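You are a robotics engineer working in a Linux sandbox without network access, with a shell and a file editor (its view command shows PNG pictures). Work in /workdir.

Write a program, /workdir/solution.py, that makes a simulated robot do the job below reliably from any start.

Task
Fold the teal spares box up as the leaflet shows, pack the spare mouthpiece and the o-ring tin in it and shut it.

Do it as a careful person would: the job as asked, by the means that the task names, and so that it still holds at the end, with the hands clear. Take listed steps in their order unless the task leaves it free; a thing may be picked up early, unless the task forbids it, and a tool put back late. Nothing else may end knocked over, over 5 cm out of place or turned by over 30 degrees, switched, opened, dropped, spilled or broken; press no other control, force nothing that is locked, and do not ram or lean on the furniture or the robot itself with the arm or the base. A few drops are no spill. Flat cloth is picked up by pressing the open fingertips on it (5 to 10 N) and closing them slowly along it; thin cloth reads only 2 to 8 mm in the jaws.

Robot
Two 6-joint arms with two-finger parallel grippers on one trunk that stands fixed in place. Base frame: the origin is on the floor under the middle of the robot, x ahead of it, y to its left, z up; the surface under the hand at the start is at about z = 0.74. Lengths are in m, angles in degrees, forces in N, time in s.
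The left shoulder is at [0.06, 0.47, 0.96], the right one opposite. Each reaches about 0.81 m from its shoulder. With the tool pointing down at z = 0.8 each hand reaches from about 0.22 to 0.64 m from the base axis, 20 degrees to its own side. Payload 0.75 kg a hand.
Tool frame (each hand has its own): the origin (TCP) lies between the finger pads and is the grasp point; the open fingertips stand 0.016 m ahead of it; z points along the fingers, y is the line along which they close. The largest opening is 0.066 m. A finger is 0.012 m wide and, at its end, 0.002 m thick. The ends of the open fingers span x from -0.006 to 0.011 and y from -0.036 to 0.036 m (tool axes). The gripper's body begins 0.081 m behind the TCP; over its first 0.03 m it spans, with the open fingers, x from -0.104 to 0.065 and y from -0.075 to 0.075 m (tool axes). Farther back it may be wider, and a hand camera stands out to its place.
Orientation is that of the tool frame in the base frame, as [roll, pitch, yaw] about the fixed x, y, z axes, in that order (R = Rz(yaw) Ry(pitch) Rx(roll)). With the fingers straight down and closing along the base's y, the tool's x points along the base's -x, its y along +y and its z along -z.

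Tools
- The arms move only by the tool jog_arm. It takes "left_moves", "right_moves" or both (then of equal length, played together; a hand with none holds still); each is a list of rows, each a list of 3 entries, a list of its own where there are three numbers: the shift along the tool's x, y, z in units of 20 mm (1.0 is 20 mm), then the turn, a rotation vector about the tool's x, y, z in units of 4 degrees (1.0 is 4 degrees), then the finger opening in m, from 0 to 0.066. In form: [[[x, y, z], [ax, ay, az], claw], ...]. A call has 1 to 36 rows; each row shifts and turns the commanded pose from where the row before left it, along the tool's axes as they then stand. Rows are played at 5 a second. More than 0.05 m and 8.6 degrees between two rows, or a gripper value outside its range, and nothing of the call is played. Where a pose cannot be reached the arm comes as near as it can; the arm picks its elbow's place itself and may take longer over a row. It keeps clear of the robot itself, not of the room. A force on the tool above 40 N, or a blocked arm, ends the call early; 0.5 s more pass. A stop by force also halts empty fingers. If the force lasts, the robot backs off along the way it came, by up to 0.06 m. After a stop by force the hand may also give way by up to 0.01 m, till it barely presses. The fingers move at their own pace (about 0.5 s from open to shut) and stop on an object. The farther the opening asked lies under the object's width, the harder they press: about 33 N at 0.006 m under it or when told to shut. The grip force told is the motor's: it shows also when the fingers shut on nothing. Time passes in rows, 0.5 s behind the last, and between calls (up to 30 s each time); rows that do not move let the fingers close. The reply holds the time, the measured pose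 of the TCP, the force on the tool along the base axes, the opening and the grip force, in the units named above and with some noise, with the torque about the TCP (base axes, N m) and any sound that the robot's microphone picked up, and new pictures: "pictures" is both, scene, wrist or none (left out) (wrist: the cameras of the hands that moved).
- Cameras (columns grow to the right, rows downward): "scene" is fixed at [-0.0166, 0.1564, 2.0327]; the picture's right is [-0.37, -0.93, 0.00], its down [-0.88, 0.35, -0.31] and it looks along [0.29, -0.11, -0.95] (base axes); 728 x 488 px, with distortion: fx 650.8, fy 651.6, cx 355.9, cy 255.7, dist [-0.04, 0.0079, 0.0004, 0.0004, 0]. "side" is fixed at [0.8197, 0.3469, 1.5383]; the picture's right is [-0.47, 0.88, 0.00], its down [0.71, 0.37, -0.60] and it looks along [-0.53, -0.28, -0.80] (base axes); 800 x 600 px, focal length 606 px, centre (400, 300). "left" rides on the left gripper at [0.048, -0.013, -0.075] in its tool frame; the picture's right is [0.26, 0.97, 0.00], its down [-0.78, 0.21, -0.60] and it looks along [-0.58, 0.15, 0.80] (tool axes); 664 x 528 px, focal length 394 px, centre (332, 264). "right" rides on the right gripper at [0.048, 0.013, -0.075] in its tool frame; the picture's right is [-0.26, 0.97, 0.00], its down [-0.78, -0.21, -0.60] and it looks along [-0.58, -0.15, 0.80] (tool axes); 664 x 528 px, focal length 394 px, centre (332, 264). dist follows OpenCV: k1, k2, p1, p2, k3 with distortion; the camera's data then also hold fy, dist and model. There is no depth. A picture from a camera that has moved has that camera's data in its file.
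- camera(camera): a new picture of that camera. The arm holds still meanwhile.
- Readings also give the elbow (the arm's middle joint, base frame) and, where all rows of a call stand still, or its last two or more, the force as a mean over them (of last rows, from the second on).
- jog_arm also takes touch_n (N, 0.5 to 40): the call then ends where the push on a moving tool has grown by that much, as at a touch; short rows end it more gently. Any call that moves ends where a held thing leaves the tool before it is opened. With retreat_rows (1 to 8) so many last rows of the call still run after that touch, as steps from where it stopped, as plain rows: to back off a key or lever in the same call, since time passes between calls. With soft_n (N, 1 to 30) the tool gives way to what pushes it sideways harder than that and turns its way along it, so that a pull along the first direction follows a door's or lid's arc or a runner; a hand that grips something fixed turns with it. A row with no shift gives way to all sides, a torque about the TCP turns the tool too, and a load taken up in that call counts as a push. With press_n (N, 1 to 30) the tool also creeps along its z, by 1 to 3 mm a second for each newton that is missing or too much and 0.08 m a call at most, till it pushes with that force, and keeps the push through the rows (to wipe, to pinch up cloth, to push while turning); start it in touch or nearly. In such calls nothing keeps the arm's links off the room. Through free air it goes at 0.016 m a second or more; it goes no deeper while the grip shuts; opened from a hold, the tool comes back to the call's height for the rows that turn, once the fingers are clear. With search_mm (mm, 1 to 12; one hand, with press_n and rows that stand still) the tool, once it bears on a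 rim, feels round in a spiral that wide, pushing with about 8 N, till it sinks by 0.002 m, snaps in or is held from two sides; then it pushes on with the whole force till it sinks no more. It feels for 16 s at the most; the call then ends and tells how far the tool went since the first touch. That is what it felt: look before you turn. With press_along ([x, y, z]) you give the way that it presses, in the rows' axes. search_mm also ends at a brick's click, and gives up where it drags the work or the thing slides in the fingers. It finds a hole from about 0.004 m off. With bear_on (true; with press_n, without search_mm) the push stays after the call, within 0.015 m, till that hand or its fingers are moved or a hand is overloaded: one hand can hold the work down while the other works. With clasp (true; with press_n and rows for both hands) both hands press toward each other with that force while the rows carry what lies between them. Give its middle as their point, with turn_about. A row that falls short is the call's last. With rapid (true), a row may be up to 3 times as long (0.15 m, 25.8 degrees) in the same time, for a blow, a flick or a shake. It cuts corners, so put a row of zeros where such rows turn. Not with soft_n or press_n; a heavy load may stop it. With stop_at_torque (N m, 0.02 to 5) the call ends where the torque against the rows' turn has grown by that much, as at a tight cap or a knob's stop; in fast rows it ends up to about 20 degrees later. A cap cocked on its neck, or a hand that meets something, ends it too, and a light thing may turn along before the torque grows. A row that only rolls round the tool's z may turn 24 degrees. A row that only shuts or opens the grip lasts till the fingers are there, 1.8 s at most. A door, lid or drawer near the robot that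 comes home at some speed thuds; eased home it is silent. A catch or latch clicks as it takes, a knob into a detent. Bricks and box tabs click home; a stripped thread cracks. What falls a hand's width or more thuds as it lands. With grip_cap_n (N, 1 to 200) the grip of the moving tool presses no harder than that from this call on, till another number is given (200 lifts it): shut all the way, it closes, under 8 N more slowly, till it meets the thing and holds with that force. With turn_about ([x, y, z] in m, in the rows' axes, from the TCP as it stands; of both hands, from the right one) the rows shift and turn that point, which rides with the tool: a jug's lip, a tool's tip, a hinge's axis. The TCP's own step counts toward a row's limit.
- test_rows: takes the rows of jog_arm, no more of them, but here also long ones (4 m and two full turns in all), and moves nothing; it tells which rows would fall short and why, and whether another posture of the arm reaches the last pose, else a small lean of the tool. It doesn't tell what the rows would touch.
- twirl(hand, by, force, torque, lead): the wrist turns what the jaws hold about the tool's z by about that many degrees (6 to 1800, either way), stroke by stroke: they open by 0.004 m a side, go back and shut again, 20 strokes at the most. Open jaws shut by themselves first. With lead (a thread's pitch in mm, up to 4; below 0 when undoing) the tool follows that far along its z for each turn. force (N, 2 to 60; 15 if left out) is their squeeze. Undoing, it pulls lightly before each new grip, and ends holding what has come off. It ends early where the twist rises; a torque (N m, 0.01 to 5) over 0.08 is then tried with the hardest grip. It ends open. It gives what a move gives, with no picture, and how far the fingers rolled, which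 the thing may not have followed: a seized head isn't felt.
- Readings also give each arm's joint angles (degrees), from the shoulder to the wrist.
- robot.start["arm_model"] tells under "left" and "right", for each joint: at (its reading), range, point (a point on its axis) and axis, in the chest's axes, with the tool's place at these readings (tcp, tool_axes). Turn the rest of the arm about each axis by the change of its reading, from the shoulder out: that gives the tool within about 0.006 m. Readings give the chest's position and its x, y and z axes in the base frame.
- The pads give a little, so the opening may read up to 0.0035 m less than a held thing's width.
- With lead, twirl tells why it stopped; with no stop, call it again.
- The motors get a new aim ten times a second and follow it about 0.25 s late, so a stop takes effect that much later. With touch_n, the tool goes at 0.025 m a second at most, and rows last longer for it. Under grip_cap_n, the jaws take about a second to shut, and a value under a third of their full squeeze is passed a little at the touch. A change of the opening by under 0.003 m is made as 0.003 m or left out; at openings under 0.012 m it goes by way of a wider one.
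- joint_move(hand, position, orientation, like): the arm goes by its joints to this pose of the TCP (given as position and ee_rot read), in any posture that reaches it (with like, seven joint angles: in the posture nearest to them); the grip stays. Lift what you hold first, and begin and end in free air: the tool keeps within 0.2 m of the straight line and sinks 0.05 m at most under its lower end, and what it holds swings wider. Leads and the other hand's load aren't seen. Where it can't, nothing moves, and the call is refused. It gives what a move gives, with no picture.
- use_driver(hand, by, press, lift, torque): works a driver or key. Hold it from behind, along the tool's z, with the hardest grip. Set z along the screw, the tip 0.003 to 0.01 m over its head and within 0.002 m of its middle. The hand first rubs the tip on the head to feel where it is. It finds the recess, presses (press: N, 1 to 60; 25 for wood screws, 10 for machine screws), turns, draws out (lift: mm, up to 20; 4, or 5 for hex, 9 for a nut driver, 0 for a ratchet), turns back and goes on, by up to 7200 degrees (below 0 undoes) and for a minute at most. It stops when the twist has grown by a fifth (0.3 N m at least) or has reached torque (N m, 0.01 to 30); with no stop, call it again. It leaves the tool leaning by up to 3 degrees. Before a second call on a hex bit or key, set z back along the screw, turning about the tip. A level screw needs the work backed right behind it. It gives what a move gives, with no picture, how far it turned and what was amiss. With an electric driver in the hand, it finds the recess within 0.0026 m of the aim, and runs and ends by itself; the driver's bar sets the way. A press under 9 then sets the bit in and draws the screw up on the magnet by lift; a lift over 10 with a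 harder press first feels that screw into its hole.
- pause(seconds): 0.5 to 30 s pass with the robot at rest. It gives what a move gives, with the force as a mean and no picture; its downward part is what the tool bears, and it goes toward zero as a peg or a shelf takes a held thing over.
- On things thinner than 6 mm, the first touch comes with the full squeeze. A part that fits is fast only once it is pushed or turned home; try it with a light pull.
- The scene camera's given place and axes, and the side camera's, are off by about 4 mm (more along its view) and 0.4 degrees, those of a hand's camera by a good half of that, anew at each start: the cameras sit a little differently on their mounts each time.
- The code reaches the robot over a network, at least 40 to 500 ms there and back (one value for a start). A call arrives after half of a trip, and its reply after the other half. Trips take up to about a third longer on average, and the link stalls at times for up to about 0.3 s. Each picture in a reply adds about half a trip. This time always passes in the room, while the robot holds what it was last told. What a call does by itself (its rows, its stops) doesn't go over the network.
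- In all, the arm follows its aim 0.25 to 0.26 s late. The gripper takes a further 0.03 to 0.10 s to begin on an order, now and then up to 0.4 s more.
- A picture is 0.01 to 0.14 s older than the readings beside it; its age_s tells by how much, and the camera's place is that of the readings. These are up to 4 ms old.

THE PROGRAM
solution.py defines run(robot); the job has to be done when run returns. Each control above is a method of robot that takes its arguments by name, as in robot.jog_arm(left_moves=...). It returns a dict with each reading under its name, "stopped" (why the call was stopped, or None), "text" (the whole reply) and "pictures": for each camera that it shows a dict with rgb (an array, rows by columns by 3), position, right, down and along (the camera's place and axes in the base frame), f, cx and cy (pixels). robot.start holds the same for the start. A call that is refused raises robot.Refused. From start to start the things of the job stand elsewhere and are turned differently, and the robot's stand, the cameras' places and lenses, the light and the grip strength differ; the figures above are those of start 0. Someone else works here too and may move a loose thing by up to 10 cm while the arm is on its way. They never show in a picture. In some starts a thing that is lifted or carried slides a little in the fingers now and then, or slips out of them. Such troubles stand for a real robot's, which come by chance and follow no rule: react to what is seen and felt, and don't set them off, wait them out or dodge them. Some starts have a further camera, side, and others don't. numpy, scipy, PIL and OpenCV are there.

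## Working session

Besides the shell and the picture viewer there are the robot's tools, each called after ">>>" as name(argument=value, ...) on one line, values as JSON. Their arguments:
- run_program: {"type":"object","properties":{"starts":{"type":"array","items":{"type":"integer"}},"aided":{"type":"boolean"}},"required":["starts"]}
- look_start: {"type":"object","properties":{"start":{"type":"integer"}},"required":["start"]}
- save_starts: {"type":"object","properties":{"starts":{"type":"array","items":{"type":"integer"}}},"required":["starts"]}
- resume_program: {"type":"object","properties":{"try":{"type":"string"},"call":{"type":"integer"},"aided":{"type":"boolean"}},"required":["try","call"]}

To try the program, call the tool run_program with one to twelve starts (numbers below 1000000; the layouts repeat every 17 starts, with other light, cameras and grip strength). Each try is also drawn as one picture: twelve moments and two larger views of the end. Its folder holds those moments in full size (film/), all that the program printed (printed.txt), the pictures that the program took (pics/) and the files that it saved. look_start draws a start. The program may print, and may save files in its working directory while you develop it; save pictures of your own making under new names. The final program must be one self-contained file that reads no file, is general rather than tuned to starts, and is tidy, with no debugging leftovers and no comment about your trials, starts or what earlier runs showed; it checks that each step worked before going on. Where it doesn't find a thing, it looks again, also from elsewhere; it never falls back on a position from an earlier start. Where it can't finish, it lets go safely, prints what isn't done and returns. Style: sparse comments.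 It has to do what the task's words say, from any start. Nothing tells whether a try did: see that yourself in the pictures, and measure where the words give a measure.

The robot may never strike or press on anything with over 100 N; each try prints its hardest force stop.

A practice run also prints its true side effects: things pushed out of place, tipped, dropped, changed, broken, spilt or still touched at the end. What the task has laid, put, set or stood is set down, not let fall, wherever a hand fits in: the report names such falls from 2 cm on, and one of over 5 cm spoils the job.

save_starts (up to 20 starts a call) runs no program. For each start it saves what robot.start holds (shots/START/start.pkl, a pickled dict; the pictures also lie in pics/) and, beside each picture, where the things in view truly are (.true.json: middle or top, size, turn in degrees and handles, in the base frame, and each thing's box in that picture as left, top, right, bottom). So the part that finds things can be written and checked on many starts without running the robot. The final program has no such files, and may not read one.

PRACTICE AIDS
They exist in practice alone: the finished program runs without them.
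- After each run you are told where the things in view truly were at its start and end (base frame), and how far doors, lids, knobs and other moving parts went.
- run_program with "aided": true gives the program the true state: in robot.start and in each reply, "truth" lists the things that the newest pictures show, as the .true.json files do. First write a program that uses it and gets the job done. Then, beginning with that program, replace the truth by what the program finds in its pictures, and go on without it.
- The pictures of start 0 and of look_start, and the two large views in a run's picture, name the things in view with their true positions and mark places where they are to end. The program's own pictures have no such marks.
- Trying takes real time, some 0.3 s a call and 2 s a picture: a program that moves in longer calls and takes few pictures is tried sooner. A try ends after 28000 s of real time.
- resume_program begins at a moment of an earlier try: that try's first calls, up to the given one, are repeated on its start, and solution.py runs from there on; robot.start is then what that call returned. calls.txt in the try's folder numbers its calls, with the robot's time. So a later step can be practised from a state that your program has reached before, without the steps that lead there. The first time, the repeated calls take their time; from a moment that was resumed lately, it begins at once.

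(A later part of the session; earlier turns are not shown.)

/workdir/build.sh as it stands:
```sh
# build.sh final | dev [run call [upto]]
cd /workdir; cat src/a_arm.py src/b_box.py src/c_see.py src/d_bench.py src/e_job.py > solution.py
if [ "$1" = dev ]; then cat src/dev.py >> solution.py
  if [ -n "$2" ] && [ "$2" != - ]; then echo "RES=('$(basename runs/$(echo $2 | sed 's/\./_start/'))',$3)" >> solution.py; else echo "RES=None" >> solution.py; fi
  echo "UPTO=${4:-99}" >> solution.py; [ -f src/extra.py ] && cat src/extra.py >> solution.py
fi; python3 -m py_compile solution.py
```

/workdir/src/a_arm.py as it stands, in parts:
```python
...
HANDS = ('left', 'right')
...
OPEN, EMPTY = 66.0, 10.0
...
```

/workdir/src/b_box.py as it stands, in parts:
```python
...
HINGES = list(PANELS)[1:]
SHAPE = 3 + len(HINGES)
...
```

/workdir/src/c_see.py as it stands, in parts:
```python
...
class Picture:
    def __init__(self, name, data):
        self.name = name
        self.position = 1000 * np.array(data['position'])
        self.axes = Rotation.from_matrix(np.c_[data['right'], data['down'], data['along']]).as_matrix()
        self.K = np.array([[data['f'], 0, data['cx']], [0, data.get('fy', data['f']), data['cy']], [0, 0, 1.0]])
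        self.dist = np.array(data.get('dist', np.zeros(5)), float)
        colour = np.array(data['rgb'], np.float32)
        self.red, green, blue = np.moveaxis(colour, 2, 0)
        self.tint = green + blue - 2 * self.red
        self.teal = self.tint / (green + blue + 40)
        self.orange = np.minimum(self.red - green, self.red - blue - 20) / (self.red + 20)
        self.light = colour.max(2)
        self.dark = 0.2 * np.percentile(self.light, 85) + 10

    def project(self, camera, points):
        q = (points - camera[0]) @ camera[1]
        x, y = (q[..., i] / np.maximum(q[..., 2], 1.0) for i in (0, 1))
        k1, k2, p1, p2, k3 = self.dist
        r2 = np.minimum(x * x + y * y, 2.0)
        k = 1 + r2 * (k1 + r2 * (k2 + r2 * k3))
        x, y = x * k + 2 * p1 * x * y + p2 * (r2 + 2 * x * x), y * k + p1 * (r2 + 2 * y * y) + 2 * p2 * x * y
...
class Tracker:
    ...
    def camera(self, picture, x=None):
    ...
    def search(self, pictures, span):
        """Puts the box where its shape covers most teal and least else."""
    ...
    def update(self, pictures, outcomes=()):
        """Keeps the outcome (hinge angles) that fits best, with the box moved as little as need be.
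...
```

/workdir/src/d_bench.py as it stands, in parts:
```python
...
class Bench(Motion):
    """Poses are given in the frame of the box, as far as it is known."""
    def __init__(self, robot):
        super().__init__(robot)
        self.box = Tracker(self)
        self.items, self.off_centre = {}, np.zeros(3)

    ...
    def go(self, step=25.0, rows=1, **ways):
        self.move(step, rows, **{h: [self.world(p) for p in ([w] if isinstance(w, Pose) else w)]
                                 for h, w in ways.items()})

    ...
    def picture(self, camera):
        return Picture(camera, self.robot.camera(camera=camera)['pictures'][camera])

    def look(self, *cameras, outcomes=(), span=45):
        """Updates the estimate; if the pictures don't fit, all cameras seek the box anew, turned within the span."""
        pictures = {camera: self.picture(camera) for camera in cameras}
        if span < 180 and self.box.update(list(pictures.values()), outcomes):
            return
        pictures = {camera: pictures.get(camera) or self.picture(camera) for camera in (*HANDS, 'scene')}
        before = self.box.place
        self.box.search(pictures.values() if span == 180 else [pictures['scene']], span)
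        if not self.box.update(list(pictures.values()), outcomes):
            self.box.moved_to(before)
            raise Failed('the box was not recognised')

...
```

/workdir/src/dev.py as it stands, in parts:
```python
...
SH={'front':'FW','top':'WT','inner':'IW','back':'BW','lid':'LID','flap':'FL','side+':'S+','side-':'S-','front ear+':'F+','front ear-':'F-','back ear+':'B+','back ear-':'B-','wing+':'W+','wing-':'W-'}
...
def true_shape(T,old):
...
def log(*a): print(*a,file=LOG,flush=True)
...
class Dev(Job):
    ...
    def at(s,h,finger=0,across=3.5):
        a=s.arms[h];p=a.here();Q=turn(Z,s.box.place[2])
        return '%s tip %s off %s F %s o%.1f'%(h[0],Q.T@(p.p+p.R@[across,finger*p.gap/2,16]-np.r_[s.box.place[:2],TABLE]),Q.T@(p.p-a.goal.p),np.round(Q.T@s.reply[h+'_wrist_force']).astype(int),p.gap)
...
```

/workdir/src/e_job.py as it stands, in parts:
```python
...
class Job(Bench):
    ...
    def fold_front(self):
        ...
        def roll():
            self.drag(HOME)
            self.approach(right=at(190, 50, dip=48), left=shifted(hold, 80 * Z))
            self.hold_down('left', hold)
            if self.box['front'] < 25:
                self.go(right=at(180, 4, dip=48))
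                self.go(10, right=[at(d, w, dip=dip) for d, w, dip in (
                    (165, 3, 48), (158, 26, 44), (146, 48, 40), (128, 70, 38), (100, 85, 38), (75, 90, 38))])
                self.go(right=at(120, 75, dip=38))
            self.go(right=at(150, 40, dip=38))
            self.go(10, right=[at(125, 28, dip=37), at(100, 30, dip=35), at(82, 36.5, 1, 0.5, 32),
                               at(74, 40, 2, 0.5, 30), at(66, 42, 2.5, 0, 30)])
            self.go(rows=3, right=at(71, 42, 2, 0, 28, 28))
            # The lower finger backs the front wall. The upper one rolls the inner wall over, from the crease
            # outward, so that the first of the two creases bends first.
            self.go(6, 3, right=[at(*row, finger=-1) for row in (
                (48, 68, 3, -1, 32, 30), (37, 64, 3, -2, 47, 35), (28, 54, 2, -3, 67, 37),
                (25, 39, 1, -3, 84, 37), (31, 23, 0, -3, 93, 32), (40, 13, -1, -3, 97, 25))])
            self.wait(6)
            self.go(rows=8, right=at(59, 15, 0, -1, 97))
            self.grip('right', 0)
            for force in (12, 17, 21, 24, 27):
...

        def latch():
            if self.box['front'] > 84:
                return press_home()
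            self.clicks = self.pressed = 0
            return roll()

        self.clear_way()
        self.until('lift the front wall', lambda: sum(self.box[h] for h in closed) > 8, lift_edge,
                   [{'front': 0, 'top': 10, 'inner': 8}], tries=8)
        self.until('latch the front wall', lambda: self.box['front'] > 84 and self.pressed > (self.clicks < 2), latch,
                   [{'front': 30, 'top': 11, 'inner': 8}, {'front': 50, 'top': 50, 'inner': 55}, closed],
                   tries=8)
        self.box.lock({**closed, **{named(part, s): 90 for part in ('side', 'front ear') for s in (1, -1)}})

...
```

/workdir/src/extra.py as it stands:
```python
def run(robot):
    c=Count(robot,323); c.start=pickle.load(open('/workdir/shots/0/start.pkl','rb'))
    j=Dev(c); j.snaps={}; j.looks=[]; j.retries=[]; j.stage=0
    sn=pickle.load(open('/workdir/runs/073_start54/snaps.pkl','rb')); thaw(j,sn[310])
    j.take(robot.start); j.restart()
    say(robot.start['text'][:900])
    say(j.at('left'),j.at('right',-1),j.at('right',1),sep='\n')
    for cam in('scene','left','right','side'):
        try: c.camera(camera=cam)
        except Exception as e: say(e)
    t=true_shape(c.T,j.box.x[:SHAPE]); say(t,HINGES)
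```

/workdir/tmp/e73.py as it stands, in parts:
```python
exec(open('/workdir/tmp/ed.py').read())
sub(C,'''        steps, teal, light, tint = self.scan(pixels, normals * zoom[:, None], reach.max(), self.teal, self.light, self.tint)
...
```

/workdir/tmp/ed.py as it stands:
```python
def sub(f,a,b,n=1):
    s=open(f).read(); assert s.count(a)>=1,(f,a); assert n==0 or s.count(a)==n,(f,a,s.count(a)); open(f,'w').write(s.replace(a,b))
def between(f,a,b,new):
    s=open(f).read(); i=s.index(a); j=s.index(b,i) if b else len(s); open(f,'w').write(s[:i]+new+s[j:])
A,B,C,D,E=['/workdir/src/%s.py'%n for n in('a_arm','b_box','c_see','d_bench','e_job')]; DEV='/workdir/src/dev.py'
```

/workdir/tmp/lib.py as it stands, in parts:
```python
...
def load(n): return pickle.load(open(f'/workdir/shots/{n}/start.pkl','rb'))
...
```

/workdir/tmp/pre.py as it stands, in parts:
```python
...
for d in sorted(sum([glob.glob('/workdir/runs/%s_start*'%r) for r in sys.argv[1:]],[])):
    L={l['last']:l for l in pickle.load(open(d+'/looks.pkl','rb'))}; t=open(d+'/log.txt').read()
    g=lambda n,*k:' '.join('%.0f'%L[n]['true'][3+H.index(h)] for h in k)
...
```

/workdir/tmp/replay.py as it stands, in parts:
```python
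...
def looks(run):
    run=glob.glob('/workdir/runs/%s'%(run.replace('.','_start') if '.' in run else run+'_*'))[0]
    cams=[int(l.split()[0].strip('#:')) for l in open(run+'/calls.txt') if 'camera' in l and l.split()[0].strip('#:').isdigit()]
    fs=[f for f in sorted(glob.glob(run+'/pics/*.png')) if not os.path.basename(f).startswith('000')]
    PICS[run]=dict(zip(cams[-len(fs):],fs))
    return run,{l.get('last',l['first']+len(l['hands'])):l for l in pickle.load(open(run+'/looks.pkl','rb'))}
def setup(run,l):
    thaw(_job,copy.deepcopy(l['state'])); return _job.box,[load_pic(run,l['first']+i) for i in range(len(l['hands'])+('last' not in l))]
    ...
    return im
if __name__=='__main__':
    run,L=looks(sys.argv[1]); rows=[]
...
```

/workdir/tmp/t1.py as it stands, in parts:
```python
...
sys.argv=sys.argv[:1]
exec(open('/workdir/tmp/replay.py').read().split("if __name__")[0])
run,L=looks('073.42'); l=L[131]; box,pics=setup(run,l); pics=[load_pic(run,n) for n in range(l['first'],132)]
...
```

>>> resume_program(try="073_start54", call=323, aided=true)

```text
start 54: the program crashed; ended at 738 s after 0 calls; force stops 1, the hardest at 42 N; side effects: parcel is still touched; parcel roll is still touched; picture: runs/074_start54/film.png
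truly, at the start (base frame, m): teal spares box middle [0.377, -0.002, 0.741], turned 25.0 degrees; spare mouthpiece middle [0.377, 0.295, 0.749], turned -4.0 degrees; teal spares box inside top [0.377, -0.001, 0.742], turned 25.0 degrees; o-ring tin middle [0.372, -0.233, 0.748], turned -104.0 degrees; teal spares box right lid wing middle [0.393, 0.196, 0.741], turned to 0.0 degrees (shut 90.0, open 0.0); teal spares box lid middle [0.306, 0.152, 0.741], turned to -0.0 degrees (shut 90.0, open 0.0); teal spares box right back ear middle [0.439, 0.122, 0.741], turned to 0.0 degrees (shut 90.0, open 0.0); teal spares box lid flap middle [0.272, 0.223, 0.741], turned to -0.0 degrees (shut 90.0, open 0.0); teal spares box back wall middle [0.341, 0.077, 0.741], turned to -0.0 degrees (shut 90.0, open 0.0); teal spares box left front ear middle [0.317, -0.126, 0.741], turned to -0.0 degrees (shut 90.0, open 0.0); teal spares box left lid wing middle [0.216, 0.113, 0.741], turned to 0.0 degrees (shut 90.0, open 0.0); teal spares box right side middle [0.475, 0.044, 0.741], turned to -0.0 degrees (shut 90.0, open 0.0); teal spares box left side middle [0.28, -0.048, 0.741], turned to -0.0 degrees (shut 90.0, open 0.0); teal spares box front wall middle [0.414, -0.081, 0.741], turned to -0.0 degrees (shut 90.0, open 0.0); teal spares box wall top middle [0.427, -0.107, 0.741], turned to -0.0 degrees (shut 90.0, open 0.0); teal spares box inner wall middle [0.439, -0.133, 0.741], turned to -0.0 degrees (shut 90.0, open 0.0)
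truly, at the end (base frame, m): teal spares box middle [0.36, -0.01, 0.741], turned 9.0 degrees; spare mouthpiece middle [0.389, 0.325, 0.749], turned 2.0 degrees; teal spares box inside top [0.36, -0.009, 0.742], turned 9.0 degrees; o-ring tin middle [0.324, -0.281, 0.748], turned -103.0 degrees; teal spares box wall top middle [0.37, -0.067, 0.797], turned to 8.3 degrees (shut 90.0, open 0.0); teal spares box back wall middle [0.347, 0.076, 0.741], turned to 0.2 degrees (shut 90.0, open 0.0); teal spares box inner wall middle [0.368, -0.054, 0.823], turned to 19.6 degrees (shut 90.0, open 0.0); teal spares box front wall middle [0.37, -0.068, 0.768], turned to 90.9 degrees (shut 90.0, open 0.0); teal spares box left back ear middle [0.299, 0.039, 0.768], turned to 88.2 degrees (shut 90.0, open 0.0); teal spares box right back ear middle [0.405, 0.056, 0.77], turned to 88.4 degrees (shut 90.0, open 0.0); teal spares box right front ear middle [0.422, -0.054, 0.77], turned to 98.5 degrees (shut 90.0, open 0.0); teal spares box left front ear middle [0.316, -0.067, 0.768], turned to 106.0 degrees (shut 90.0, open 0.0); teal spares box left side middle [0.28, -0.023, 0.768], turned to 88.9 degrees (shut 90.0, open 0.0); teal spares box right side middle [0.442, 0.003, 0.768], turned to 86.3 degrees (shut 90.0, open 0.0); teal spares box lid middle [0.334, 0.158, 0.741], turned to -0.3 degrees (shut 90.0, open 0.0); teal spares box left lid wing middle [0.237, 0.146, 0.741], turned to 0.3 degrees (shut 90.0, open 0.0)
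truly, parts that move: teal spares box right lid wing turns from 90 (shut) to 0 (open) degrees: 0 at the start, 0 to 0.4 on the way, 0.4 at the end; teal spares box lid turns from 90 (shut) to 0 (open) degrees: -0 at the start, -0.3 to 0.7 on the way, -0.3 at the end; teal spares box right back ear turns from 90 (shut) to 0 (open) degrees: 0 at the start, -21.5 to 150.4 on the way, 88.4 at the end; teal spares box lid flap turns from 90 (shut) to 0 (open) degrees: -0 at the start, -0 to 0.1 on the way, 0.1 at the end; teal spares box back wall turns from 90 (shut) to 0 (open) degrees: -0 at the start, -0.6 to 2.5 on the way, 0.2 at the end; teal spares box left front ear turns from 90 (shut) to 0 (open) degrees: -0 at the start, -30.3 to 150.2 on the way, 106 at the end; teal spares box left lid wing turns from 90 (shut) to 0 (open) degrees: 0 at the start, 0 to 0.4 on the way, 0.3 at the end; teal spares box right side turns from 90 (shut) to 0 (open) degrees: -0 at the start, -0 to 147 on the way, 86.3 at the end
time_s: 738.0
left_position: [0.3368, 0.039, 0.7546]
left_ee_rot: [178.3, 39.5, 90.0]
left_wrist_force: [-2.4, 4.8, 5.9]
left_torque: [0.05, -0.03, 0.03]
left_opening: 0.0
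left_grasp_force: 16.9
left_joint angles: [48.3, 39.2, 0.0, 106.0, 84.9, 23.7, -118.6]
left_elbow: [0.2171, 0.2941, 1.155]
right_position: [0.3754, -0.0933, 0.8042]
right_ee_rot: [159.1, -1.9, 179.4]
right_wrist_force: [0.7, 1.4, 4.7]
right_torque: [0.16, 0.09, 0.08]
right_opening: 0.0355
right_grasp_force: 0.4
right_joint angles: [43.6, 32.5, 0.0, 96.9, 25.7, 40.0, 26.2]
right_elbow: [0.213, -0.324, 1.1812]
right joints allow a turn about the tool's z of: [150.0, -200.0]
chest position: [-0.0003, 0.0001, 0.9599]
chest axes: [[1.0, 0.0, 0.0003], [0.0, 1.0, 0.0], [-0.0003, 0.0, 1.0]]
stops so far: 1, the hardest at 42 N
stopped in row 12 (right hand): the force on the tool passed its limit at 42 N (the readings are from
Traceback (most recent call last):
  File "solution.py", line 1599, in run
    say(j.at('left'),j.at('right',-1),j.at('right',1),sep='\n')
    ~~~^^^^^^^^^^^^^^^^^^^^^^^^^^^^^^^^^^^^^^^^^^^^^^^^^^^^^^^^
TypeError: say() got an unexpected keyword argument 'sep'
```

```bash
cd /workdir && sed -i "s/,sep='\\\\n')/)/; /robot.start\['text'\]/d" src/extra.py && sh build.sh dev
```

```text
(no output)
```

>>> resume_program(try="073_start54", call=323, aided=true)

```text
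start 54: the program ran to its end; ended at 741 s after 4 calls; force stops 1, the hardest at 42 N; side effects: parcel is still touched; parcel roll is still touched; picture: runs/075_start54/film.png
truly, at the start (base frame, m): teal spares box middle [0.377, -0.002, 0.741], turned 25.0 degrees; spare mouthpiece middle [0.377, 0.295, 0.749], turned -4.0 degrees; teal spares box inside top [0.377, -0.001, 0.742], turned 25.0 degrees; o-ring tin middle [0.372, -0.233, 0.748], turned -104.0 degrees; teal spares box right lid wing middle [0.393, 0.196, 0.741], turned to 0.0 degrees (shut 90.0, open 0.0); teal spares box lid middle [0.306, 0.152, 0.741], turned to -0.0 degrees (shut 90.0, open 0.0); teal spares box right back ear middle [0.439, 0.122, 0.741], turned to 0.0 degrees (shut 90.0, open 0.0); teal spares box lid flap middle [0.272, 0.223, 0.741], turned to -0.0 degrees (shut 90.0, open 0.0); teal spares box back wall middle [0.341, 0.077, 0.741], turned to -0.0 degrees (shut 90.0, open 0.0); teal spares box left front ear middle [0.317, -0.126, 0.741], turned to -0.0 degrees (shut 90.0, open 0.0); teal spares box left lid wing middle [0.216, 0.113, 0.741], turned to 0.0 degrees (shut 90.0, open 0.0); teal spares box right side middle [0.475, 0.044, 0.741], turned to -0.0 degrees (shut 90.0, open 0.0); teal spares box left side middle [0.28, -0.048, 0.741], turned to -0.0 degrees (shut 90.0, open 0.0); teal spares box front wall middle [0.414, -0.081, 0.741], turned to -0.0 degrees (shut 90.0, open 0.0); teal spares box wall top middle [0.427, -0.107, 0.741], turned to -0.0 degrees (shut 90.0, open 0.0); teal spares box inner wall middle [0.439, -0.133, 0.741], turned to -0.0 degrees (shut 90.0, open 0.0)
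truly, at the end (base frame, m): teal spares box middle [0.361, -0.01, 0.741], turned 9.0 degrees; spare mouthpiece middle [0.389, 0.325, 0.749], turned 2.0 degrees; teal spares box inside top [0.36, -0.009, 0.742], turned 9.0 degrees; o-ring tin middle [0.324, -0.281, 0.748], turned -103.0 degrees; teal spares box wall top middle [0.37, -0.068, 0.797], turned to 8.3 degrees (shut 90.0, open 0.0); teal spares box back wall middle [0.347, 0.076, 0.741], turned to 0.2 degrees (shut 90.0, open 0.0); teal spares box inner wall middle [0.368, -0.055, 0.823], turned to 19.6 degrees (shut 90.0, open 0.0); teal spares box front wall middle [0.37, -0.068, 0.768], turned to 90.7 degrees (shut 90.0, open 0.0); teal spares box left back ear middle [0.299, 0.039, 0.768], turned to 88.2 degrees (shut 90.0, open 0.0); teal spares box right back ear middle [0.405, 0.056, 0.77], turned to 88.4 degrees (shut 90.0, open 0.0); teal spares box left side middle [0.28, -0.023, 0.768], turned to 88.9 degrees (shut 90.0, open 0.0); teal spares box right side middle [0.442, 0.003, 0.768], turned to 86.3 degrees (shut 90.0, open 0.0); teal spares box lid middle [0.334, 0.158, 0.741], turned to -0.3 degrees (shut 90.0, open 0.0); teal spares box left lid wing middle [0.237, 0.145, 0.741], turned to 0.3 degrees (shut 90.0, open 0.0); teal spares box right lid wing middle [0.43, 0.176, 0.741], turned to 0.3 degrees (shut 90.0, open 0.0); teal spares box lid flap middle [0.321, 0.236, 0.741], turned to 0.1 degrees (shut 90.0, open 0.0)
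truly, parts that move: teal spares box right lid wing turns from 90 (shut) to 0 (open) degrees: 0 at the start, 0 to 0.3 on the way, 0.3 at the end; teal spares box lid turns from 90 (shut) to 0 (open) degrees: -0 at the start, -0.3 to -0 on the way, -0.3 at the end; teal spares box right back ear turns from 90 (shut) to 0 (open) degrees: 0 at the start, 0 to 88.4 on the way, 88.4 at the end; teal spares box lid flap turns from 90 (shut) to 0 (open) degrees: -0 at the start, -0 to 0.1 on the way, 0.1 at the end; teal spares box back wall turns from 90 (shut) to 0 (open) degrees: -0 at the start, -0 to 0.2 on the way, 0.2 at the end; teal spares box left front ear turns from 90 (shut) to 0 (open) degrees: -0 at the start, -0 to 106 on the way, 102.7 at the end; teal spares box left lid wing turns from 90 (shut) to 0 (open) degrees: 0 at the start, 0 to 0.3 on the way, 0.3 at the end; teal spares box right side turns from 90 (shut) to 0 (open) degrees: -0 at the start, -0 to 86.3 on the way, 86.3 at the end
l tip [ 3.7 51.2  5.4] off [0. 0. 0.] F [-2  5  6] o0.0 r tip [ 15.1 -87.2  42.2] off [0. 0. 0.] F [1 1 5] o35.5 r tip [ 16.5 -54.   54.7] off [0. 0. 0.] F [1 1 5] o35.5
[360.8 -10.    9.1  90.8   8.3  19.6   0.2  -0.3  -0.2  86.3  85.3  88.4   0.3  88.9 102.7  88.2   0.3] ['front', 'top', 'inner', 'back', 'lid', 'flap', 'side+', 'front ear+', 'back ear+', 'wing+', 'side-', 'front ear-', 'back ear-', 'wing-']
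```

```bash
cd /workdir && ls runs/075_start54/pics runs/074_start54/film; python3 -c "
import cv2,glob,numpy as np
fs=sorted(f for f in glob.glob('runs/075_start54/pics/*.png'))[-4:]
ims=[cv2.resize(cv2.imread(f),(664,500)) for f in fs]
ims+=[ims[0]*0]*(4-len(ims))
cv2.imwrite('tmp/a.png',np.vstack([np.hstack(ims[:2]),np.hstack(ims[2:])])); print(fs)"; grep -n "truly" -A0 runs/073_start54/*.txt | head -3 | cut -c1-300
```

```text
runs/074_start54/film:
00_0s.png
01_32s.png
02_68s.png
03_95s.png
04_127s.png
05_162s.png
06_224s.png
07_283s.png
08_359s.png
09_450s.png
10_604s.png
11_738s.png

runs/075_start54/pics:
372_scene.json
372_scene.png
373_left.json
373_left.png
374_right.json
374_right.png
375_side.json
375_side.png
['runs/075_start54/pics/372_scene.png', 'runs/075_start54/pics/373_left.png', 'runs/075_start54/pics/374_right.png', 'runs/075_start54/pics/375_side.png']
```

View /workdir/tmp/a.png

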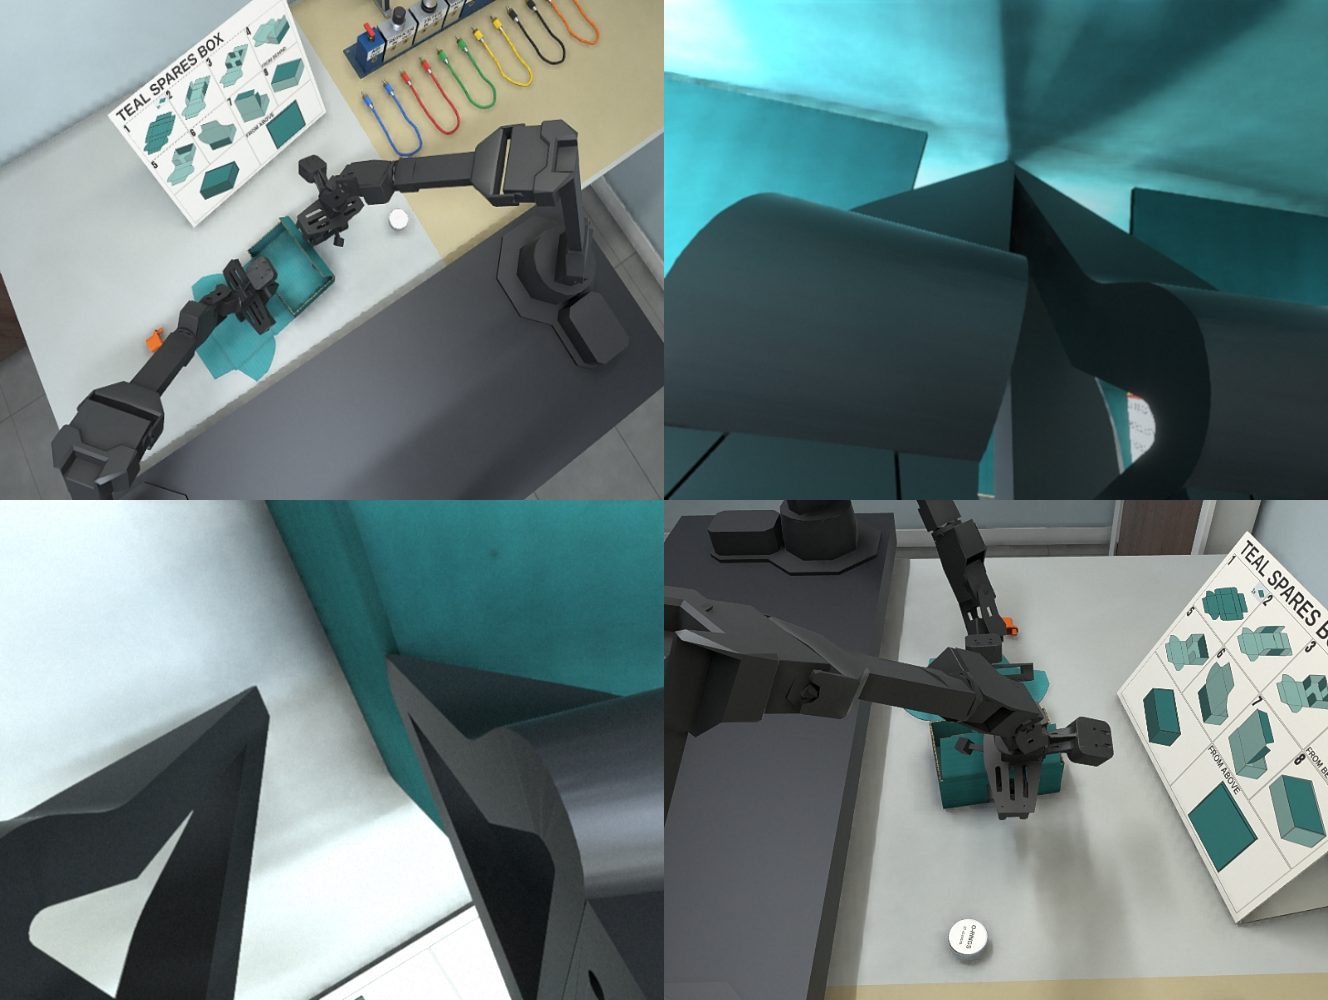

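```bash
cd /workdir && cat > tmp/t3.py <<'EOF'
import sys,glob,pickle,re,numpy as np
sys.argv=sys.argv[:1]
exec(open('/workdir/tmp/replay.py').read().split("if __name__")[0])
for run in sorted(glob.glob('/workdir/runs/05[39]_start*')+glob.glob('/workdir/runs/069_start*')+glob.glob('/workdir/runs/07[03]_start*')):
    try: L=pickle.load(open(run+'/looks.pkl','rb'))
    except Exception as e: continue
    log_=open(run+'/log.txt').read(); m=re.search(r'MARK lift the front wall (\d+)',log_)
    if not m: continue
    n=int(m.group(1)); L=[l for l in L if l.get('last',l['first'])>=n]
    g=lambda l,hs:' '.join('%3.0f'%l['true'][3+HINGES.index(h)] for h in hs)
    print(run[14:].ljust(12),g(L[0],['side+','side-','front ear+','front ear-']),'|',' | '.join(g(l,['front','top','inner']) for l in (L[0],L[2],L[4]) ) if len(L)>4 else '', re.findall(r'latch the front wall x\d',log_), log_.count('click'))
EOF
python3 tmp/t3.py
```

```text
053_start1    88  89  88  88 |   0   5  15 |  90  87  92 |  90  91  88 ['latch the front wall x2'] 2
053_start10   88  90  88  87 |   0   9   9 |  90  87  92 |  90  92  88 ['latch the front wall x2'] 2
053_start11   88  88  88  88 |  -0   9   8 |  90  87  93 |  90  90  89 ['latch the front wall x2'] 2
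053_start12   87  90  89  88 |   0   9   7 |  -0   9   7 |  90  88  92 ['latch the front wall x2'] 2
053_start13   88  90  88  87 |   0  10   6 |  90  88  91 |  90  90  89 ['latch the front wall x2'] 2
053_start14   89  88  88  88 |   0   5  17 |  90  88  92 |  90  90  89 ['latch the front wall x2'] 2
053_start2    87  90  88  88 |   0   5  16 |  90  87  92 |  90  90  89 ['latch the front wall x2'] 2
053_start9    88  90  88  88 |   0   6  13 |  90  87  92 |  90  90  90 ['latch the front wall x2'] 2
059_start0    88  89  88  88 |   0   6  14 |  90  87  92 |  90  90  89 ['latch the front wall x2'] 2
059_start15   88  89  88  88 |   0   5  16 |  90  87  92 |  90  89  90 ['latch the front wall x2'] 2
059_start16   88  89  88  88 |   0   5  16 |  90  88  91 |  90  90  89 ['latch the front wall x2'] 2
059_start3    88  90  88  88 |   0   5  14 |  90  88  92 |  90  90  89 ['latch the front wall x2'] 2
059_start4    87  90  88  87 |  -0   5  15 |  90  87  92 |  90  89  90 ['latch the front wall x2'] 2
059_start5    88  90  88  88 |   0   7  14 |  90  87  92 |  90  89  90 ['latch the front wall x2'] 2
059_start6    88  87  88  88 |   0   5  15 |  90  88  91 |  90  89  90 ['latch the front wall x2'] 2
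059_start7    88  89  89  88 |   0  11   7 |  90  88  92 |  90  91  88 ['latch the front wall x2'] 2
059_start8    86  89  88  86 |   0   7   6 |  75  83 -18 |  75  74  -3 ['latch the front wall x8'] 0
069_start16   89  90  88  88 |   0   7  13 |  90  85  94 |  90  90  89 ['latch the front wall x2'] 2
069_start19   89  90  89  89 |  -0  10   6 |  90  88  92 |  90  89  90 ['latch the front wall x2'] 2
069_start21   88  90  89  88 |   0   6  13 |  90  87  92 |  90  89  90 ['latch the front wall x2'] 2
069_start23   89  90  88  88 |   0   5  16 |  90  87  92 |  90  91  88 ['latch the front wall x2'] 2
069_start8    89  90  87  88 |   0   7   7 |  90  87  92 |  90  90  89 ['latch the front wall x2'] 2
070_start17   88  90  89  88 |   0   7  13 |  90  87  92 |  90  90  89 ['latch the front wall x2'] 2
070_start18   88  89  88  87 |   0   8  12 |  90  87  92 |  90  90  90 ['latch the front wall x2'] 2
070_start20   89  89  88  88 |   0   5  14 |  90  88  91 |  90  89  90 ['latch the front wall x2'] 2
070_start22   88  89  88  88 |   0   8  10 |  90  88  91 |  90  89  90 ['latch the front wall x2'] 2
070_start24   88  90  88  88 |   0   8   5 |  90  87  92 |  90  90  90 ['latch the front wall x2'] 2
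070_start25   88  89  88  88 |   0   8   6 |  90  87  92 |  90  89  90 ['latch the front wall x2'] 2
070_start26   90  88  88  87 |   0   5  17 |  90  87  92 |  90  90  90 ['latch the front wall x2'] 2
070_start27   90  89  88  87 |   0   5  15 |  90  88  92 |  90  90  89 ['latch the front wall x2'] 2
070_start28   88  90  88  88 |   0   6  16 |  90  86  94 |  90  91  88 ['latch the front wall x2'] 2
070_start29   88  90  89  88 |   0   3  16 |  90  88  92 |  90  90  89 ['latch the front wall x2'] 2
070_start30   88  90  89  88 |   0   8   5 |  90  87  92 |  90  89  90 ['latch the front wall x2'] 2
070_start32   88  90  88  88 |   0   8  11 |  90  87  92 |  90  90  89 ['latch the front wall x2'] 2
073_start31   88  90  89  88 |   1  10   7 |  -0  10   7 |  90  83  96 ['latch the front wall x2'] 2
073_start33   90  90  88  87 |   0  10   8 |  90  88  91 |  90  91  88 ['latch the front wall x2'] 2
073_start34   88  90  88  88 |   0   9   8 |  90  87  92 |  90  90  89 ['latch the front wall x2'] 2
073_start36   88  90  88  88 |   0  11   6 |  90  87  92 |  90  90  89 ['latch the front wall x2'] 2
073_start38   88  90  88  88 |  -0   8  11 |  90  88  91 |  90  91  89 ['latch the front wall x2'] 2
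073_start40   88  89  88  88 |   0   6   8 |  90  87  92 |  90  91  88 ['latch the front wall x2'] 2
073_start47   88  90  88  88 |   0  11   7 |  90  87  92 |  90  90  89 ['latch the front wall x2'] 2
073_start49   89  90  88  87 |   0  11   7 |  90  87  92 |  90  90  89 ['latch the front wall x2'] 2
073_start54   88  90  87  87 |   0   3  19 |  63   5  19 |  49   4  19 [] 0
073_start58   88  90  89  88 |   0   6  14 |  90  88  91 |  90  90  90 ['latch the front wall x2'] 2
073_start59   88  89  88  88 |   0  13   8 |  90  87  93 |  90  89  90 ['latch the front wall x2'] 2
```

```bash
cd /workdir && rm src/extra.py && cat > tmp/reg.py <<'EOF'
# reg.py run.start ... : refits every 3rd look, prints totals
import sys
sys.argv,args=sys.argv[:1],sys.argv[1:]
exec(open('/workdir/tmp/replay.py').read().split("if __name__")[0])
for r in args:
    run,L=looks(r); A=D=0; errs=[]; bad=[]; worst=(0,0)
    for k in list(L)[1::3]:
        l=L[k]
        try: box,pics=setup(run,l)
        except KeyError: continue
        box.counts=[]; ok=box.update(pics,l['outcomes']); e=box.x[:SHAPE]-l['true']
        a,d=max((tuple(map(int,c.split('/'))) for c in box.counts),key=lambda c:c[0]-c[1]); A+=a; D+=d; errs.append(abs(e)); worst=max(worst,(round(d/(a+1),2),k))
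        if not ok: bad.append(k)
    errs=np.array(errs); print(r,len(errs),'agree',A,'dis',D,'worst',worst,'fail',bad,'err',errs[:,:3].mean(0).round(2).tolist(),'hinge %.2f max %.0f'%(errs[:,3:].mean(),errs[:,3:].max()),flush=True)
EOF
(python3 tmp/reg.py 073.42 070.30 > tmp/r1.txt &) ; python3 tmp/reg.py 073.59 073.33 > tmp/r2.txt; sleep 5; cat tmp/r1.txt tmp/r2.txt
```

```text
073.42 13 agree 2539 dis 242 worst (0.54, 167) fail [167, 221] err [0.34, 0.43, 0.17] hinge 0.24 max 1
070.30 25 agree 4703 dis 634 worst (0.4, 555) fail [] err [5.41, 1.04, 0.35] hinge 0.48 max 12
073.59 23 agree 5212 dis 543 worst (0.29, 462) fail [] err [1.76, 0.95, 0.37] hinge 0.53 max 10
073.33 23 agree 6226 dis 482 worst (0.29, 148) fail [] err [3.08, 2.3, 0.07] hinge 0.51 max 11
```

```bash
cd /workdir && cat > tmp/e1.py <<'EOF'
exec(open('/workdir/tmp/ed.py').read())
sub(C,'''        self.red, green, blue = np.moveaxis(colour, 2, 0)
        self.tint = green + blue - 2 * self.red
        self.teal = self.tint / (green + blue + 40)
        self.orange = np.minimum(self.red - green, self.red - blue - 20) / (self.red + 20)
        self.light = colour.max(2)
''','''        self.light = colour.max(2)
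        self.red, green, blue = np.moveaxis(colour, 2, 0)
        # A cold colour cast would make grey things look teal.
        grey = (self.light > np.median(self.light)) & (colour.min(2) > 0.7 * self.light)
        cast = np.median((green + blue)[grey] / (2 * self.red[grey] + 1)) if grey.mean() > 0.02 else 1
        self.tint = green + blue - 2 * np.clip(cast, 1, 1.12) * self.red
        self.teal = self.tint / (green + blue + 40)
        self.orange = np.minimum(self.red - green, self.red - blue - 20) / (self.red + 20)
''')
sub(D,'''        pictures = {camera: pictures.get(camera) or self.picture(camera) for camera in (*HANDS, 'scene')}
''','''        cameras = [h for h, arm in self.arms.items() if arm.read.gap > EMPTY] + ['scene']
        pictures = {camera: pictures.get(camera) or self.picture(camera) for camera in cameras}
''')
sub(D,'''        before = self.box.place
        self.look(*cameras)
        if (abs''','''        """A view that fails twice running, though the box was found in between, is merely a poor one."""
        before, doubted, self.doubted = self.box.place, self.doubted, False
        try:
            self.look(*cameras)
        except Failed:
            if not doubted:
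                self.doubted = True
                raise
        if (abs''')
sub(D,"self.items, self.off_centre = {}, np.zeros(3)","self.items, self.off_centre, self.doubted = {}, np.zeros(3), False")
sub(E,'''            self.go(10, right=[at(125, 28, dip=37), at(100, 30, dip=35), at(82, 36.5, 1, 0.5, 32),
                               at(74, 40, 2, 0.5, 30), at(66, 42, 2.5, 0, 30)])
            self.go(rows=3, right=at(71, 42, 2, 0, 28, 28))
''','''            # The fingertip stays on the inner wall; sliding over a crease, it could catch in it.
            self.go(10, right=[at(132, 27, dip=37), at(122, 33, dip=35), at(109, 49, 0.5, 0.5, 33),
                               at(92, 62, 1, 0.5, 31), at(74, 69, 1, 0, 30)])
            self.go(rows=3, right=at(66, 70, 1, 0, 30, 28, -1))
            self.go(4, right=at(58, 69, 2, 0, 30, 28, -1))
''')
EOF
python3 tmp/e1.py; (python3 tmp/reg.py 073.42 070.30 > tmp/r1.txt &) ; python3 tmp/reg.py 073.59 073.33 > tmp/r2.txt; sleep 8; cat tmp/r1.txt tmp/r2.txt
```

```text
073.42 13 agree 2614 dis 147 worst (0.16, 167) fail [] err [0.39, 0.38, 0.17] hinge 0.25 max 1
070.30 25 agree 4742 dis 591 worst (0.35, 149) fail [] err [5.66, 0.93, 0.31] hinge 0.47 max 12
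073.59 23 agree 5290 dis 433 worst (0.24, 149) fail [] err [1.72, 0.93, 0.37] hinge 0.54 max 10
073.33 23 agree 6232 dis 469 worst (0.24, 148) fail [] err [3.06, 2.29, 0.07] hinge 0.51 max 10
```

```bash
cd /workdir && cat > tmp/x_roll.py <<'EOF'
BIAS=np.array([0,0,0.])
_go=Bench.go
def go(s,step=25.0,rows=1,**ways):
    if sys._getframe(1).f_code.co_name!='roll' or list(ways)!=['right']: return _go(s,step,rows,**ways)
    w=ways['right']
    for p in [w] if isinstance(w,Pose) else w:
        _go(s,step,rows,right=p._replace(p=p.p+BIAS)); s.robot.T={}; s.robot.camera(camera='scene'); t=true_shape(s.robot.T,s.box.x[:SHAPE])
        log('  ',s.at('right',1),t[:3],' '.join('%s%.0f'%(SH[h],t[3+HINGES.index(h)]) for h in('front','top','inner','side+','side-','front ear+','front ear-')))
Dev.go=go
EOF
cp tmp/x_roll.py src/extra.py; sh build.sh dev 073.54 310 4
```

```text
(no output)
```

>>> resume_program(try="073_start54", call=310, aided=true)

```text
start 54: the program ran to its end; ended at 820 s after 79 calls; force stops 0; side effects: none; picture: runs/076_start54/film.png
truly, at the start (base frame, m): teal spares box middle [0.377, -0.002, 0.741], turned 25.0 degrees; spare mouthpiece middle [0.377, 0.295, 0.749], turned -4.0 degrees; teal spares box inside top [0.377, -0.001, 0.742], turned 25.0 degrees; o-ring tin middle [0.372, -0.233, 0.748], turned -104.0 degrees; teal spares box right lid wing middle [0.393, 0.196, 0.741], turned to 0.0 degrees (shut 90.0, open 0.0); teal spares box lid middle [0.306, 0.152, 0.741], turned to -0.0 degrees (shut 90.0, open 0.0); teal spares box right back ear middle [0.439, 0.122, 0.741], turned to 0.0 degrees (shut 90.0, open 0.0); teal spares box lid flap middle [0.272, 0.223, 0.741], turned to -0.0 degrees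 (shut 90.0, open 0.0); teal spares box back wall middle [0.341, 0.077, 0.741], turned to -0.0 degrees (shut 90.0, open 0.0); teal spares box left front ear middle [0.317, -0.126, 0.741], turned to -0.0 degrees (shut 90.0, open 0.0); teal spares box left lid wing middle [0.216, 0.113, 0.741], turned to 0.0 degrees (shut 90.0, open 0.0); teal spares box right side middle [0.475, 0.044, 0.741], turned to -0.0 degrees (shut 90.0, open 0.0); teal spares box left side middle [0.28, -0.048, 0.741], turned to -0.0 degrees (shut 90.0, open 0.0); teal spares box front wall middle [0.414, -0.081, 0.741], turned to -0.0 degrees (shut 90.0, open 0.0); teal spares box wall top middle [0.427, -0.107, 0.741], turned to -0.0 degrees (shut 90.0, open 0.0); teal spares box inner wall middle [0.439, -0.133, 0.741], turned to -0.0 degrees (shut 90.0, open 0.0)
truly, at the end (base frame, m): teal spares box middle [0.349, -0.017, 0.741], turned 4.0 degrees; spare mouthpiece middle [0.389, 0.325, 0.749], turned 2.0 degrees; teal spares box inside top [0.349, -0.016, 0.742], turned 4.0 degrees; o-ring tin middle [0.324, -0.281, 0.748], turned -103.0 degrees; teal spares box wall top middle [0.353, -0.075, 0.795], turned to 90.1 degrees (shut 90.0, open 0.0); teal spares box front wall middle [0.353, -0.077, 0.768], turned to 89.5 degrees (shut 90.0, open 0.0); teal spares box inner wall middle [0.353, -0.072, 0.768], turned to 89.2 degrees (shut 90.0, open 0.0); teal spares box lid middle [0.338, 0.152, 0.741], turned to 0.0 degrees (shut 90.0, open 0.0); teal spares box left front ear middle [0.302, -0.078, 0.768], turned to 89.6 degrees (shut 90.0, open 0.0); teal spares box right front ear middle [0.405, -0.071, 0.768], turned to 89.6 degrees (shut 90.0, open 0.0); teal spares box left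 back ear middle [0.293, 0.037, 0.768], turned to 88.2 degrees (shut 90.0, open 0.0); teal spares box right back ear middle [0.398, 0.044, 0.768], turned to 88.4 degrees (shut 90.0, open 0.0); teal spares box back wall middle [0.344, 0.069, 0.741], turned to -0.0 degrees (shut 90.0, open 0.0); teal spares box left lid wing middle [0.241, 0.149, 0.741], turned to 0.3 degrees (shut 90.0, open 0.0); teal spares box right lid wing middle [0.435, 0.162, 0.741], turned to 0.3 degrees (shut 90.0, open 0.0); teal spares box lid flap middle [0.333, 0.231, 0.741], turned to 0.1 degrees (shut 90.0, open 0.0)
truly, parts that move: teal spares box right lid wing turns from 90 (shut) to 0 (open) degrees: 0 at the start, 0 to 0.4 on the way, 0.3 at the end; teal spares box lid turns from 90 (shut) to 0 (open) degrees: -0 at the start, -0.3 to 0.7 on the way, 0 at the end; teal spares box right back ear turns from 90 (shut) to 0 (open) degrees: 0 at the start, -21.5 to 150.4 on the way, 88.4 at the end; teal spares box lid flap turns from 90 (shut) to 0 (open) degrees: -0 at the start, -0 to 0.1 on the way, 0.1 at the end; teal spares box back wall turns from 90 (shut) to 0 (open) degrees: -0 at the start, -0.6 to 0.8 on the way, -0 at the end; teal spares box left front ear turns from 90 (shut) to 0 (open) degrees: -0 at the start, -30.3 to 150.2 on the way, 89.6 at the end; teal spares box left lid wing turns from 90 (shut) to 0 (open) degrees: 0 at the start, 0 to 0.4 on the way, 0.3 at the end; teal spares box right side turns from 90 (shut) to 0 (open) degrees: -0 at the start, -0 to 147 on the way, 89.9 at the end
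The box is folded, packed and shut.
retries: ['slide the blank into reach x2', 'set the mouthpiece aside x2', 'latch the front wall x2'] calls 389 pics 35 real 193s cpu 6s 12:43:56
```

```bash
cd /workdir; cut -c1-200 $(ls -d runs/* | tail -1)/log.txt
```

```text
#311 spot mouthpiece scene None  MISSED [0.389, 0.325, 0.749]
#312 spot tin scene [ 324. -279.    0.] e[0. 2. 0.] 
#316 roll s [350 -18 3.8] e(-1.4 2.3 -0.2) WT3(+8)~6 IW19(-8)~5 F+87(-2) W-2 n1 208/2
   r tip [   1.5 -181.5    1. ] off [ 1.5 -1.5 -2.9] F [-4 -3  5] o0.0 [350.1 -18.3   3.7] FW0 WT3 IW19 S+88 S-90 F+87 F-87
   r tip [   5.7 -177.9    1. ] off [  5.5 -13.   -2. ] F [ -8 -15  16] o0.0 [350.1 -18.3   3.7] FW0 WT3 IW19 S+88 S-90 F+87 F-87
   r tip [   0.3 -160.3   22.3] off [ 0.3 -2.2 -3.6] F [ 3  1 -3] o0.0 [350.1 -18.3   3.7] FW3 WT5 IW24 S+88 S-90 F+87 F-87
   r tip [  -0.9 -149.5   43.2] off [-0.9 -3.4 -4.7] F [ 2  0 -3] o0.0 [350.  -18.2   3.6] FW10 WT9 IW30 S+88 S-90 F+87 F-87
   r tip [   0.8 -132.    65.4] off [ 0.7 -4.  -4.5] F [-1 -1 -2] o0.0 [350.  -18.3   3.6] FW22 WT11 IW34 S+88 S-90 F+87 F-87
   r tip [   1.1 -103.9   81.2] off [ 1.  -3.8 -3.7] F [ 0 -2 -2] o0.0 [350.  -18.1   3.6] FW40 WT14 IW40 S+88 S-90 F+87 F-87
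   r tip [  1.8 -77.7  87.9] off [ 1.6 -2.7 -2.1] F [-2 -4  2] o0.0 [350.  -18.2   3.6] FW60 WT12 IW36 S+88 S-89 F+87 F-88
   r tip [   1.1 -122.3   71.1] off [ 1.  -2.3 -3.9] F [1 1 1] o0.0 [350.  -18.2   3.6] FW38 WT5 IW23 S+88 S-89 F+87 F-88
   r tip [  -0.2 -150.    35.8] off [-0.2  0.1 -4.1] F [0 0 1] o0.0 [350.  -18.1   3.6] FW28 WT4 IW20 S+88 S-89 F+87 F-88
   r tip [  -0.3 -133.1   24.2] off [-0.3 -1.1 -2.7] F [-1 -1  2] o0.0 [350.  -18.1   3.6] FW28 WT4 IW20 S+88 S-89 F+87 F-88
   r tip [   0.3 -123.4   29.2] off [ 0.3 -1.3 -3.6] F [-3 -1  2] o0.0 [349.8 -18.1   3.8] FW28 WT4 IW20 S+88 S-89 F+87 F-88
   r tip [   1.1 -110.2   46.7] off [ 1.1 -1.2 -2.2] F [ 1  0 -3] o0.0 [349.8 -18.2   3.8] FW40 WT4 IW20 S+88 S-89 F+87 F-88
   r tip [  0.7 -93.1  60. ] off [ 0.6 -1.1 -1.9] F [ 0 -2 -2] o0.0 [349.8 -18.2   3.8] FW58 WT4 IW20 S+88 S-89 F+87 F-88
   r tip [  0.9 -74.1  68.8] off [ 0.9 -0.1 -0.2] F [-2 -2  1] o0.0 [349.9 -18.1   3.8] FW75 WT5 IW20 S+88 S-89 F+88 F-89
   r tip [  1.  -66.4  69.5] off [ 0.9 -0.5 -0.6] F [-2 -2  2] o28.3 [349.8 -18.1   3.7] FW81 WT5 IW22 S+88 S-89 F+89 F-89
   r tip [ -0.9 -57.4  67.6] off [-1.   0.6 -1.4] F [-2 -3  2] o28.0 [349.9 -18.2   3.8] FW90 WT5 IW22 S+88 S-89 F+90 F-90
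   r tip [ -0.8 -50.5  64.2] off [-0.8 -2.1 -3.1] F [-2 -7  3] o28.5 [349.8 -18.1   3.8] FW91 WT24 IW38 S+88 S-89 F+93 F-94
   r tip [ -0.2 -36.4  63.6] off [-0.2  0.4 -0.6] F [ 0 -4  0] o35.5 [349.8 -18.1   3.8] FW91 WT37 IW42 S+88 S-89 F+93 F-94
   r tip [ -0.8 -28.1  50.9] off [-0.8  0.6 -3. ] F [-2 -4  4] o35.5 [349.8 -18.    3.8] FW90 WT64 IW42 S+88 S-89 F+92 F-93
   r tip [ -1.2 -25.8  34.2] off [-1.3 -0.  -4.6] F [-2 -4  3] o35.5 [349.8 -18.    3.8] FW90 WT86 IW42 S+89 S-89 F+93 F-92
   r tip [ -2.7 -32.5  17.1] off [-2.7 -0.8 -5.9] F [-2 -2  2] o30.7 [349.8 -17.9   3.8] FW90 WT102 IW47 S+90 S-90 F+90 F-90
   r tip [ -2.4 -39.6   9.1] off [-2.3  0.2 -4. ] F [-2 -2  4] o25.3 [349.8 -17.9   3.8] FW90 WT101 IW60 S+90 S-90 F+90 F-90
   r tip [ -2.2 -55.4  10.7] off [-2.1  0.3 -3.9] F [4 4 0] o6.7 [350.  -17.7   3.9] FW90 WT73 IW107 S+90 S-90 F+90 F-90
   #367 TEXT heard: click, click
   r tip [ -2.6 -55.6   7.8] off [-2.4  0.  -6.8] F [ 3  4 16] o7.0 [349.9 -17.9   3.9] FW90 WT88 IW93 S+90 S-90 F+90 F-90
   r tip [ -2.9 -55.6   7.6] off [-2.7  0.1 -6.1] F [-2 -1 -2] o6.7 [349.9 -18.3   3.9] FW90 WT88 IW93 S+90 S-90 F+90 F-90
#377 > lrs [350 -17 4.0] e(-1.6 1.7 -0.3) FW90(-1) WT88(+8)~5 IW92(-4)~6 S+91 F+90(-5) F-90(-2) W-0(+1) n4 545/48
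#381 press_home s [350 -17 4.0] e(-1.7 2.0 -0.4) WT88(+8)~5 IW92(-4)~6 F+90(-5) F-90(-2) W-2 n1 128/1
#389 > lrs [349 -17 3.8] e(-1.3 2.1 -0.2) WT90(+9)~7 IW89~8 W-0(+1) n4 573/47
MARK latch the front wall 389
MARK STEP 4 389
retries: ['slide the blank into reach x2', 'set the mouthpiece aside x2', 'latch the front wall x2'] calls 389 pics 35 real 193s cpu 6s 12:43:56
```

```bash
cd /workdir && cat > tmp/e1.py <<'EOF'
exec(open('/workdir/tmp/ed.py').read())
sub(E,"self.go(right=at(180, 4, dip=48))","self.go(right=at(180, 6.5, dip=48))")
sub(E,"(165, 3, 48), (158, 26, 44)","(166, 7, 48), (158, 26, 44)")
sub(E,"sum(self.box[h] for h in closed) > 8,","sum(self.box[h] for h in closed) > 11,")
EOF
python3 tmp/e1.py
sed 's/BIAS=np.array(\[0,0,0.\])/BIAS=np.array([0,3,-4.])/' tmp/x_roll.py > src/extra.py; sh build.sh dev 073.54 310 4
```

```text
(no output)
```

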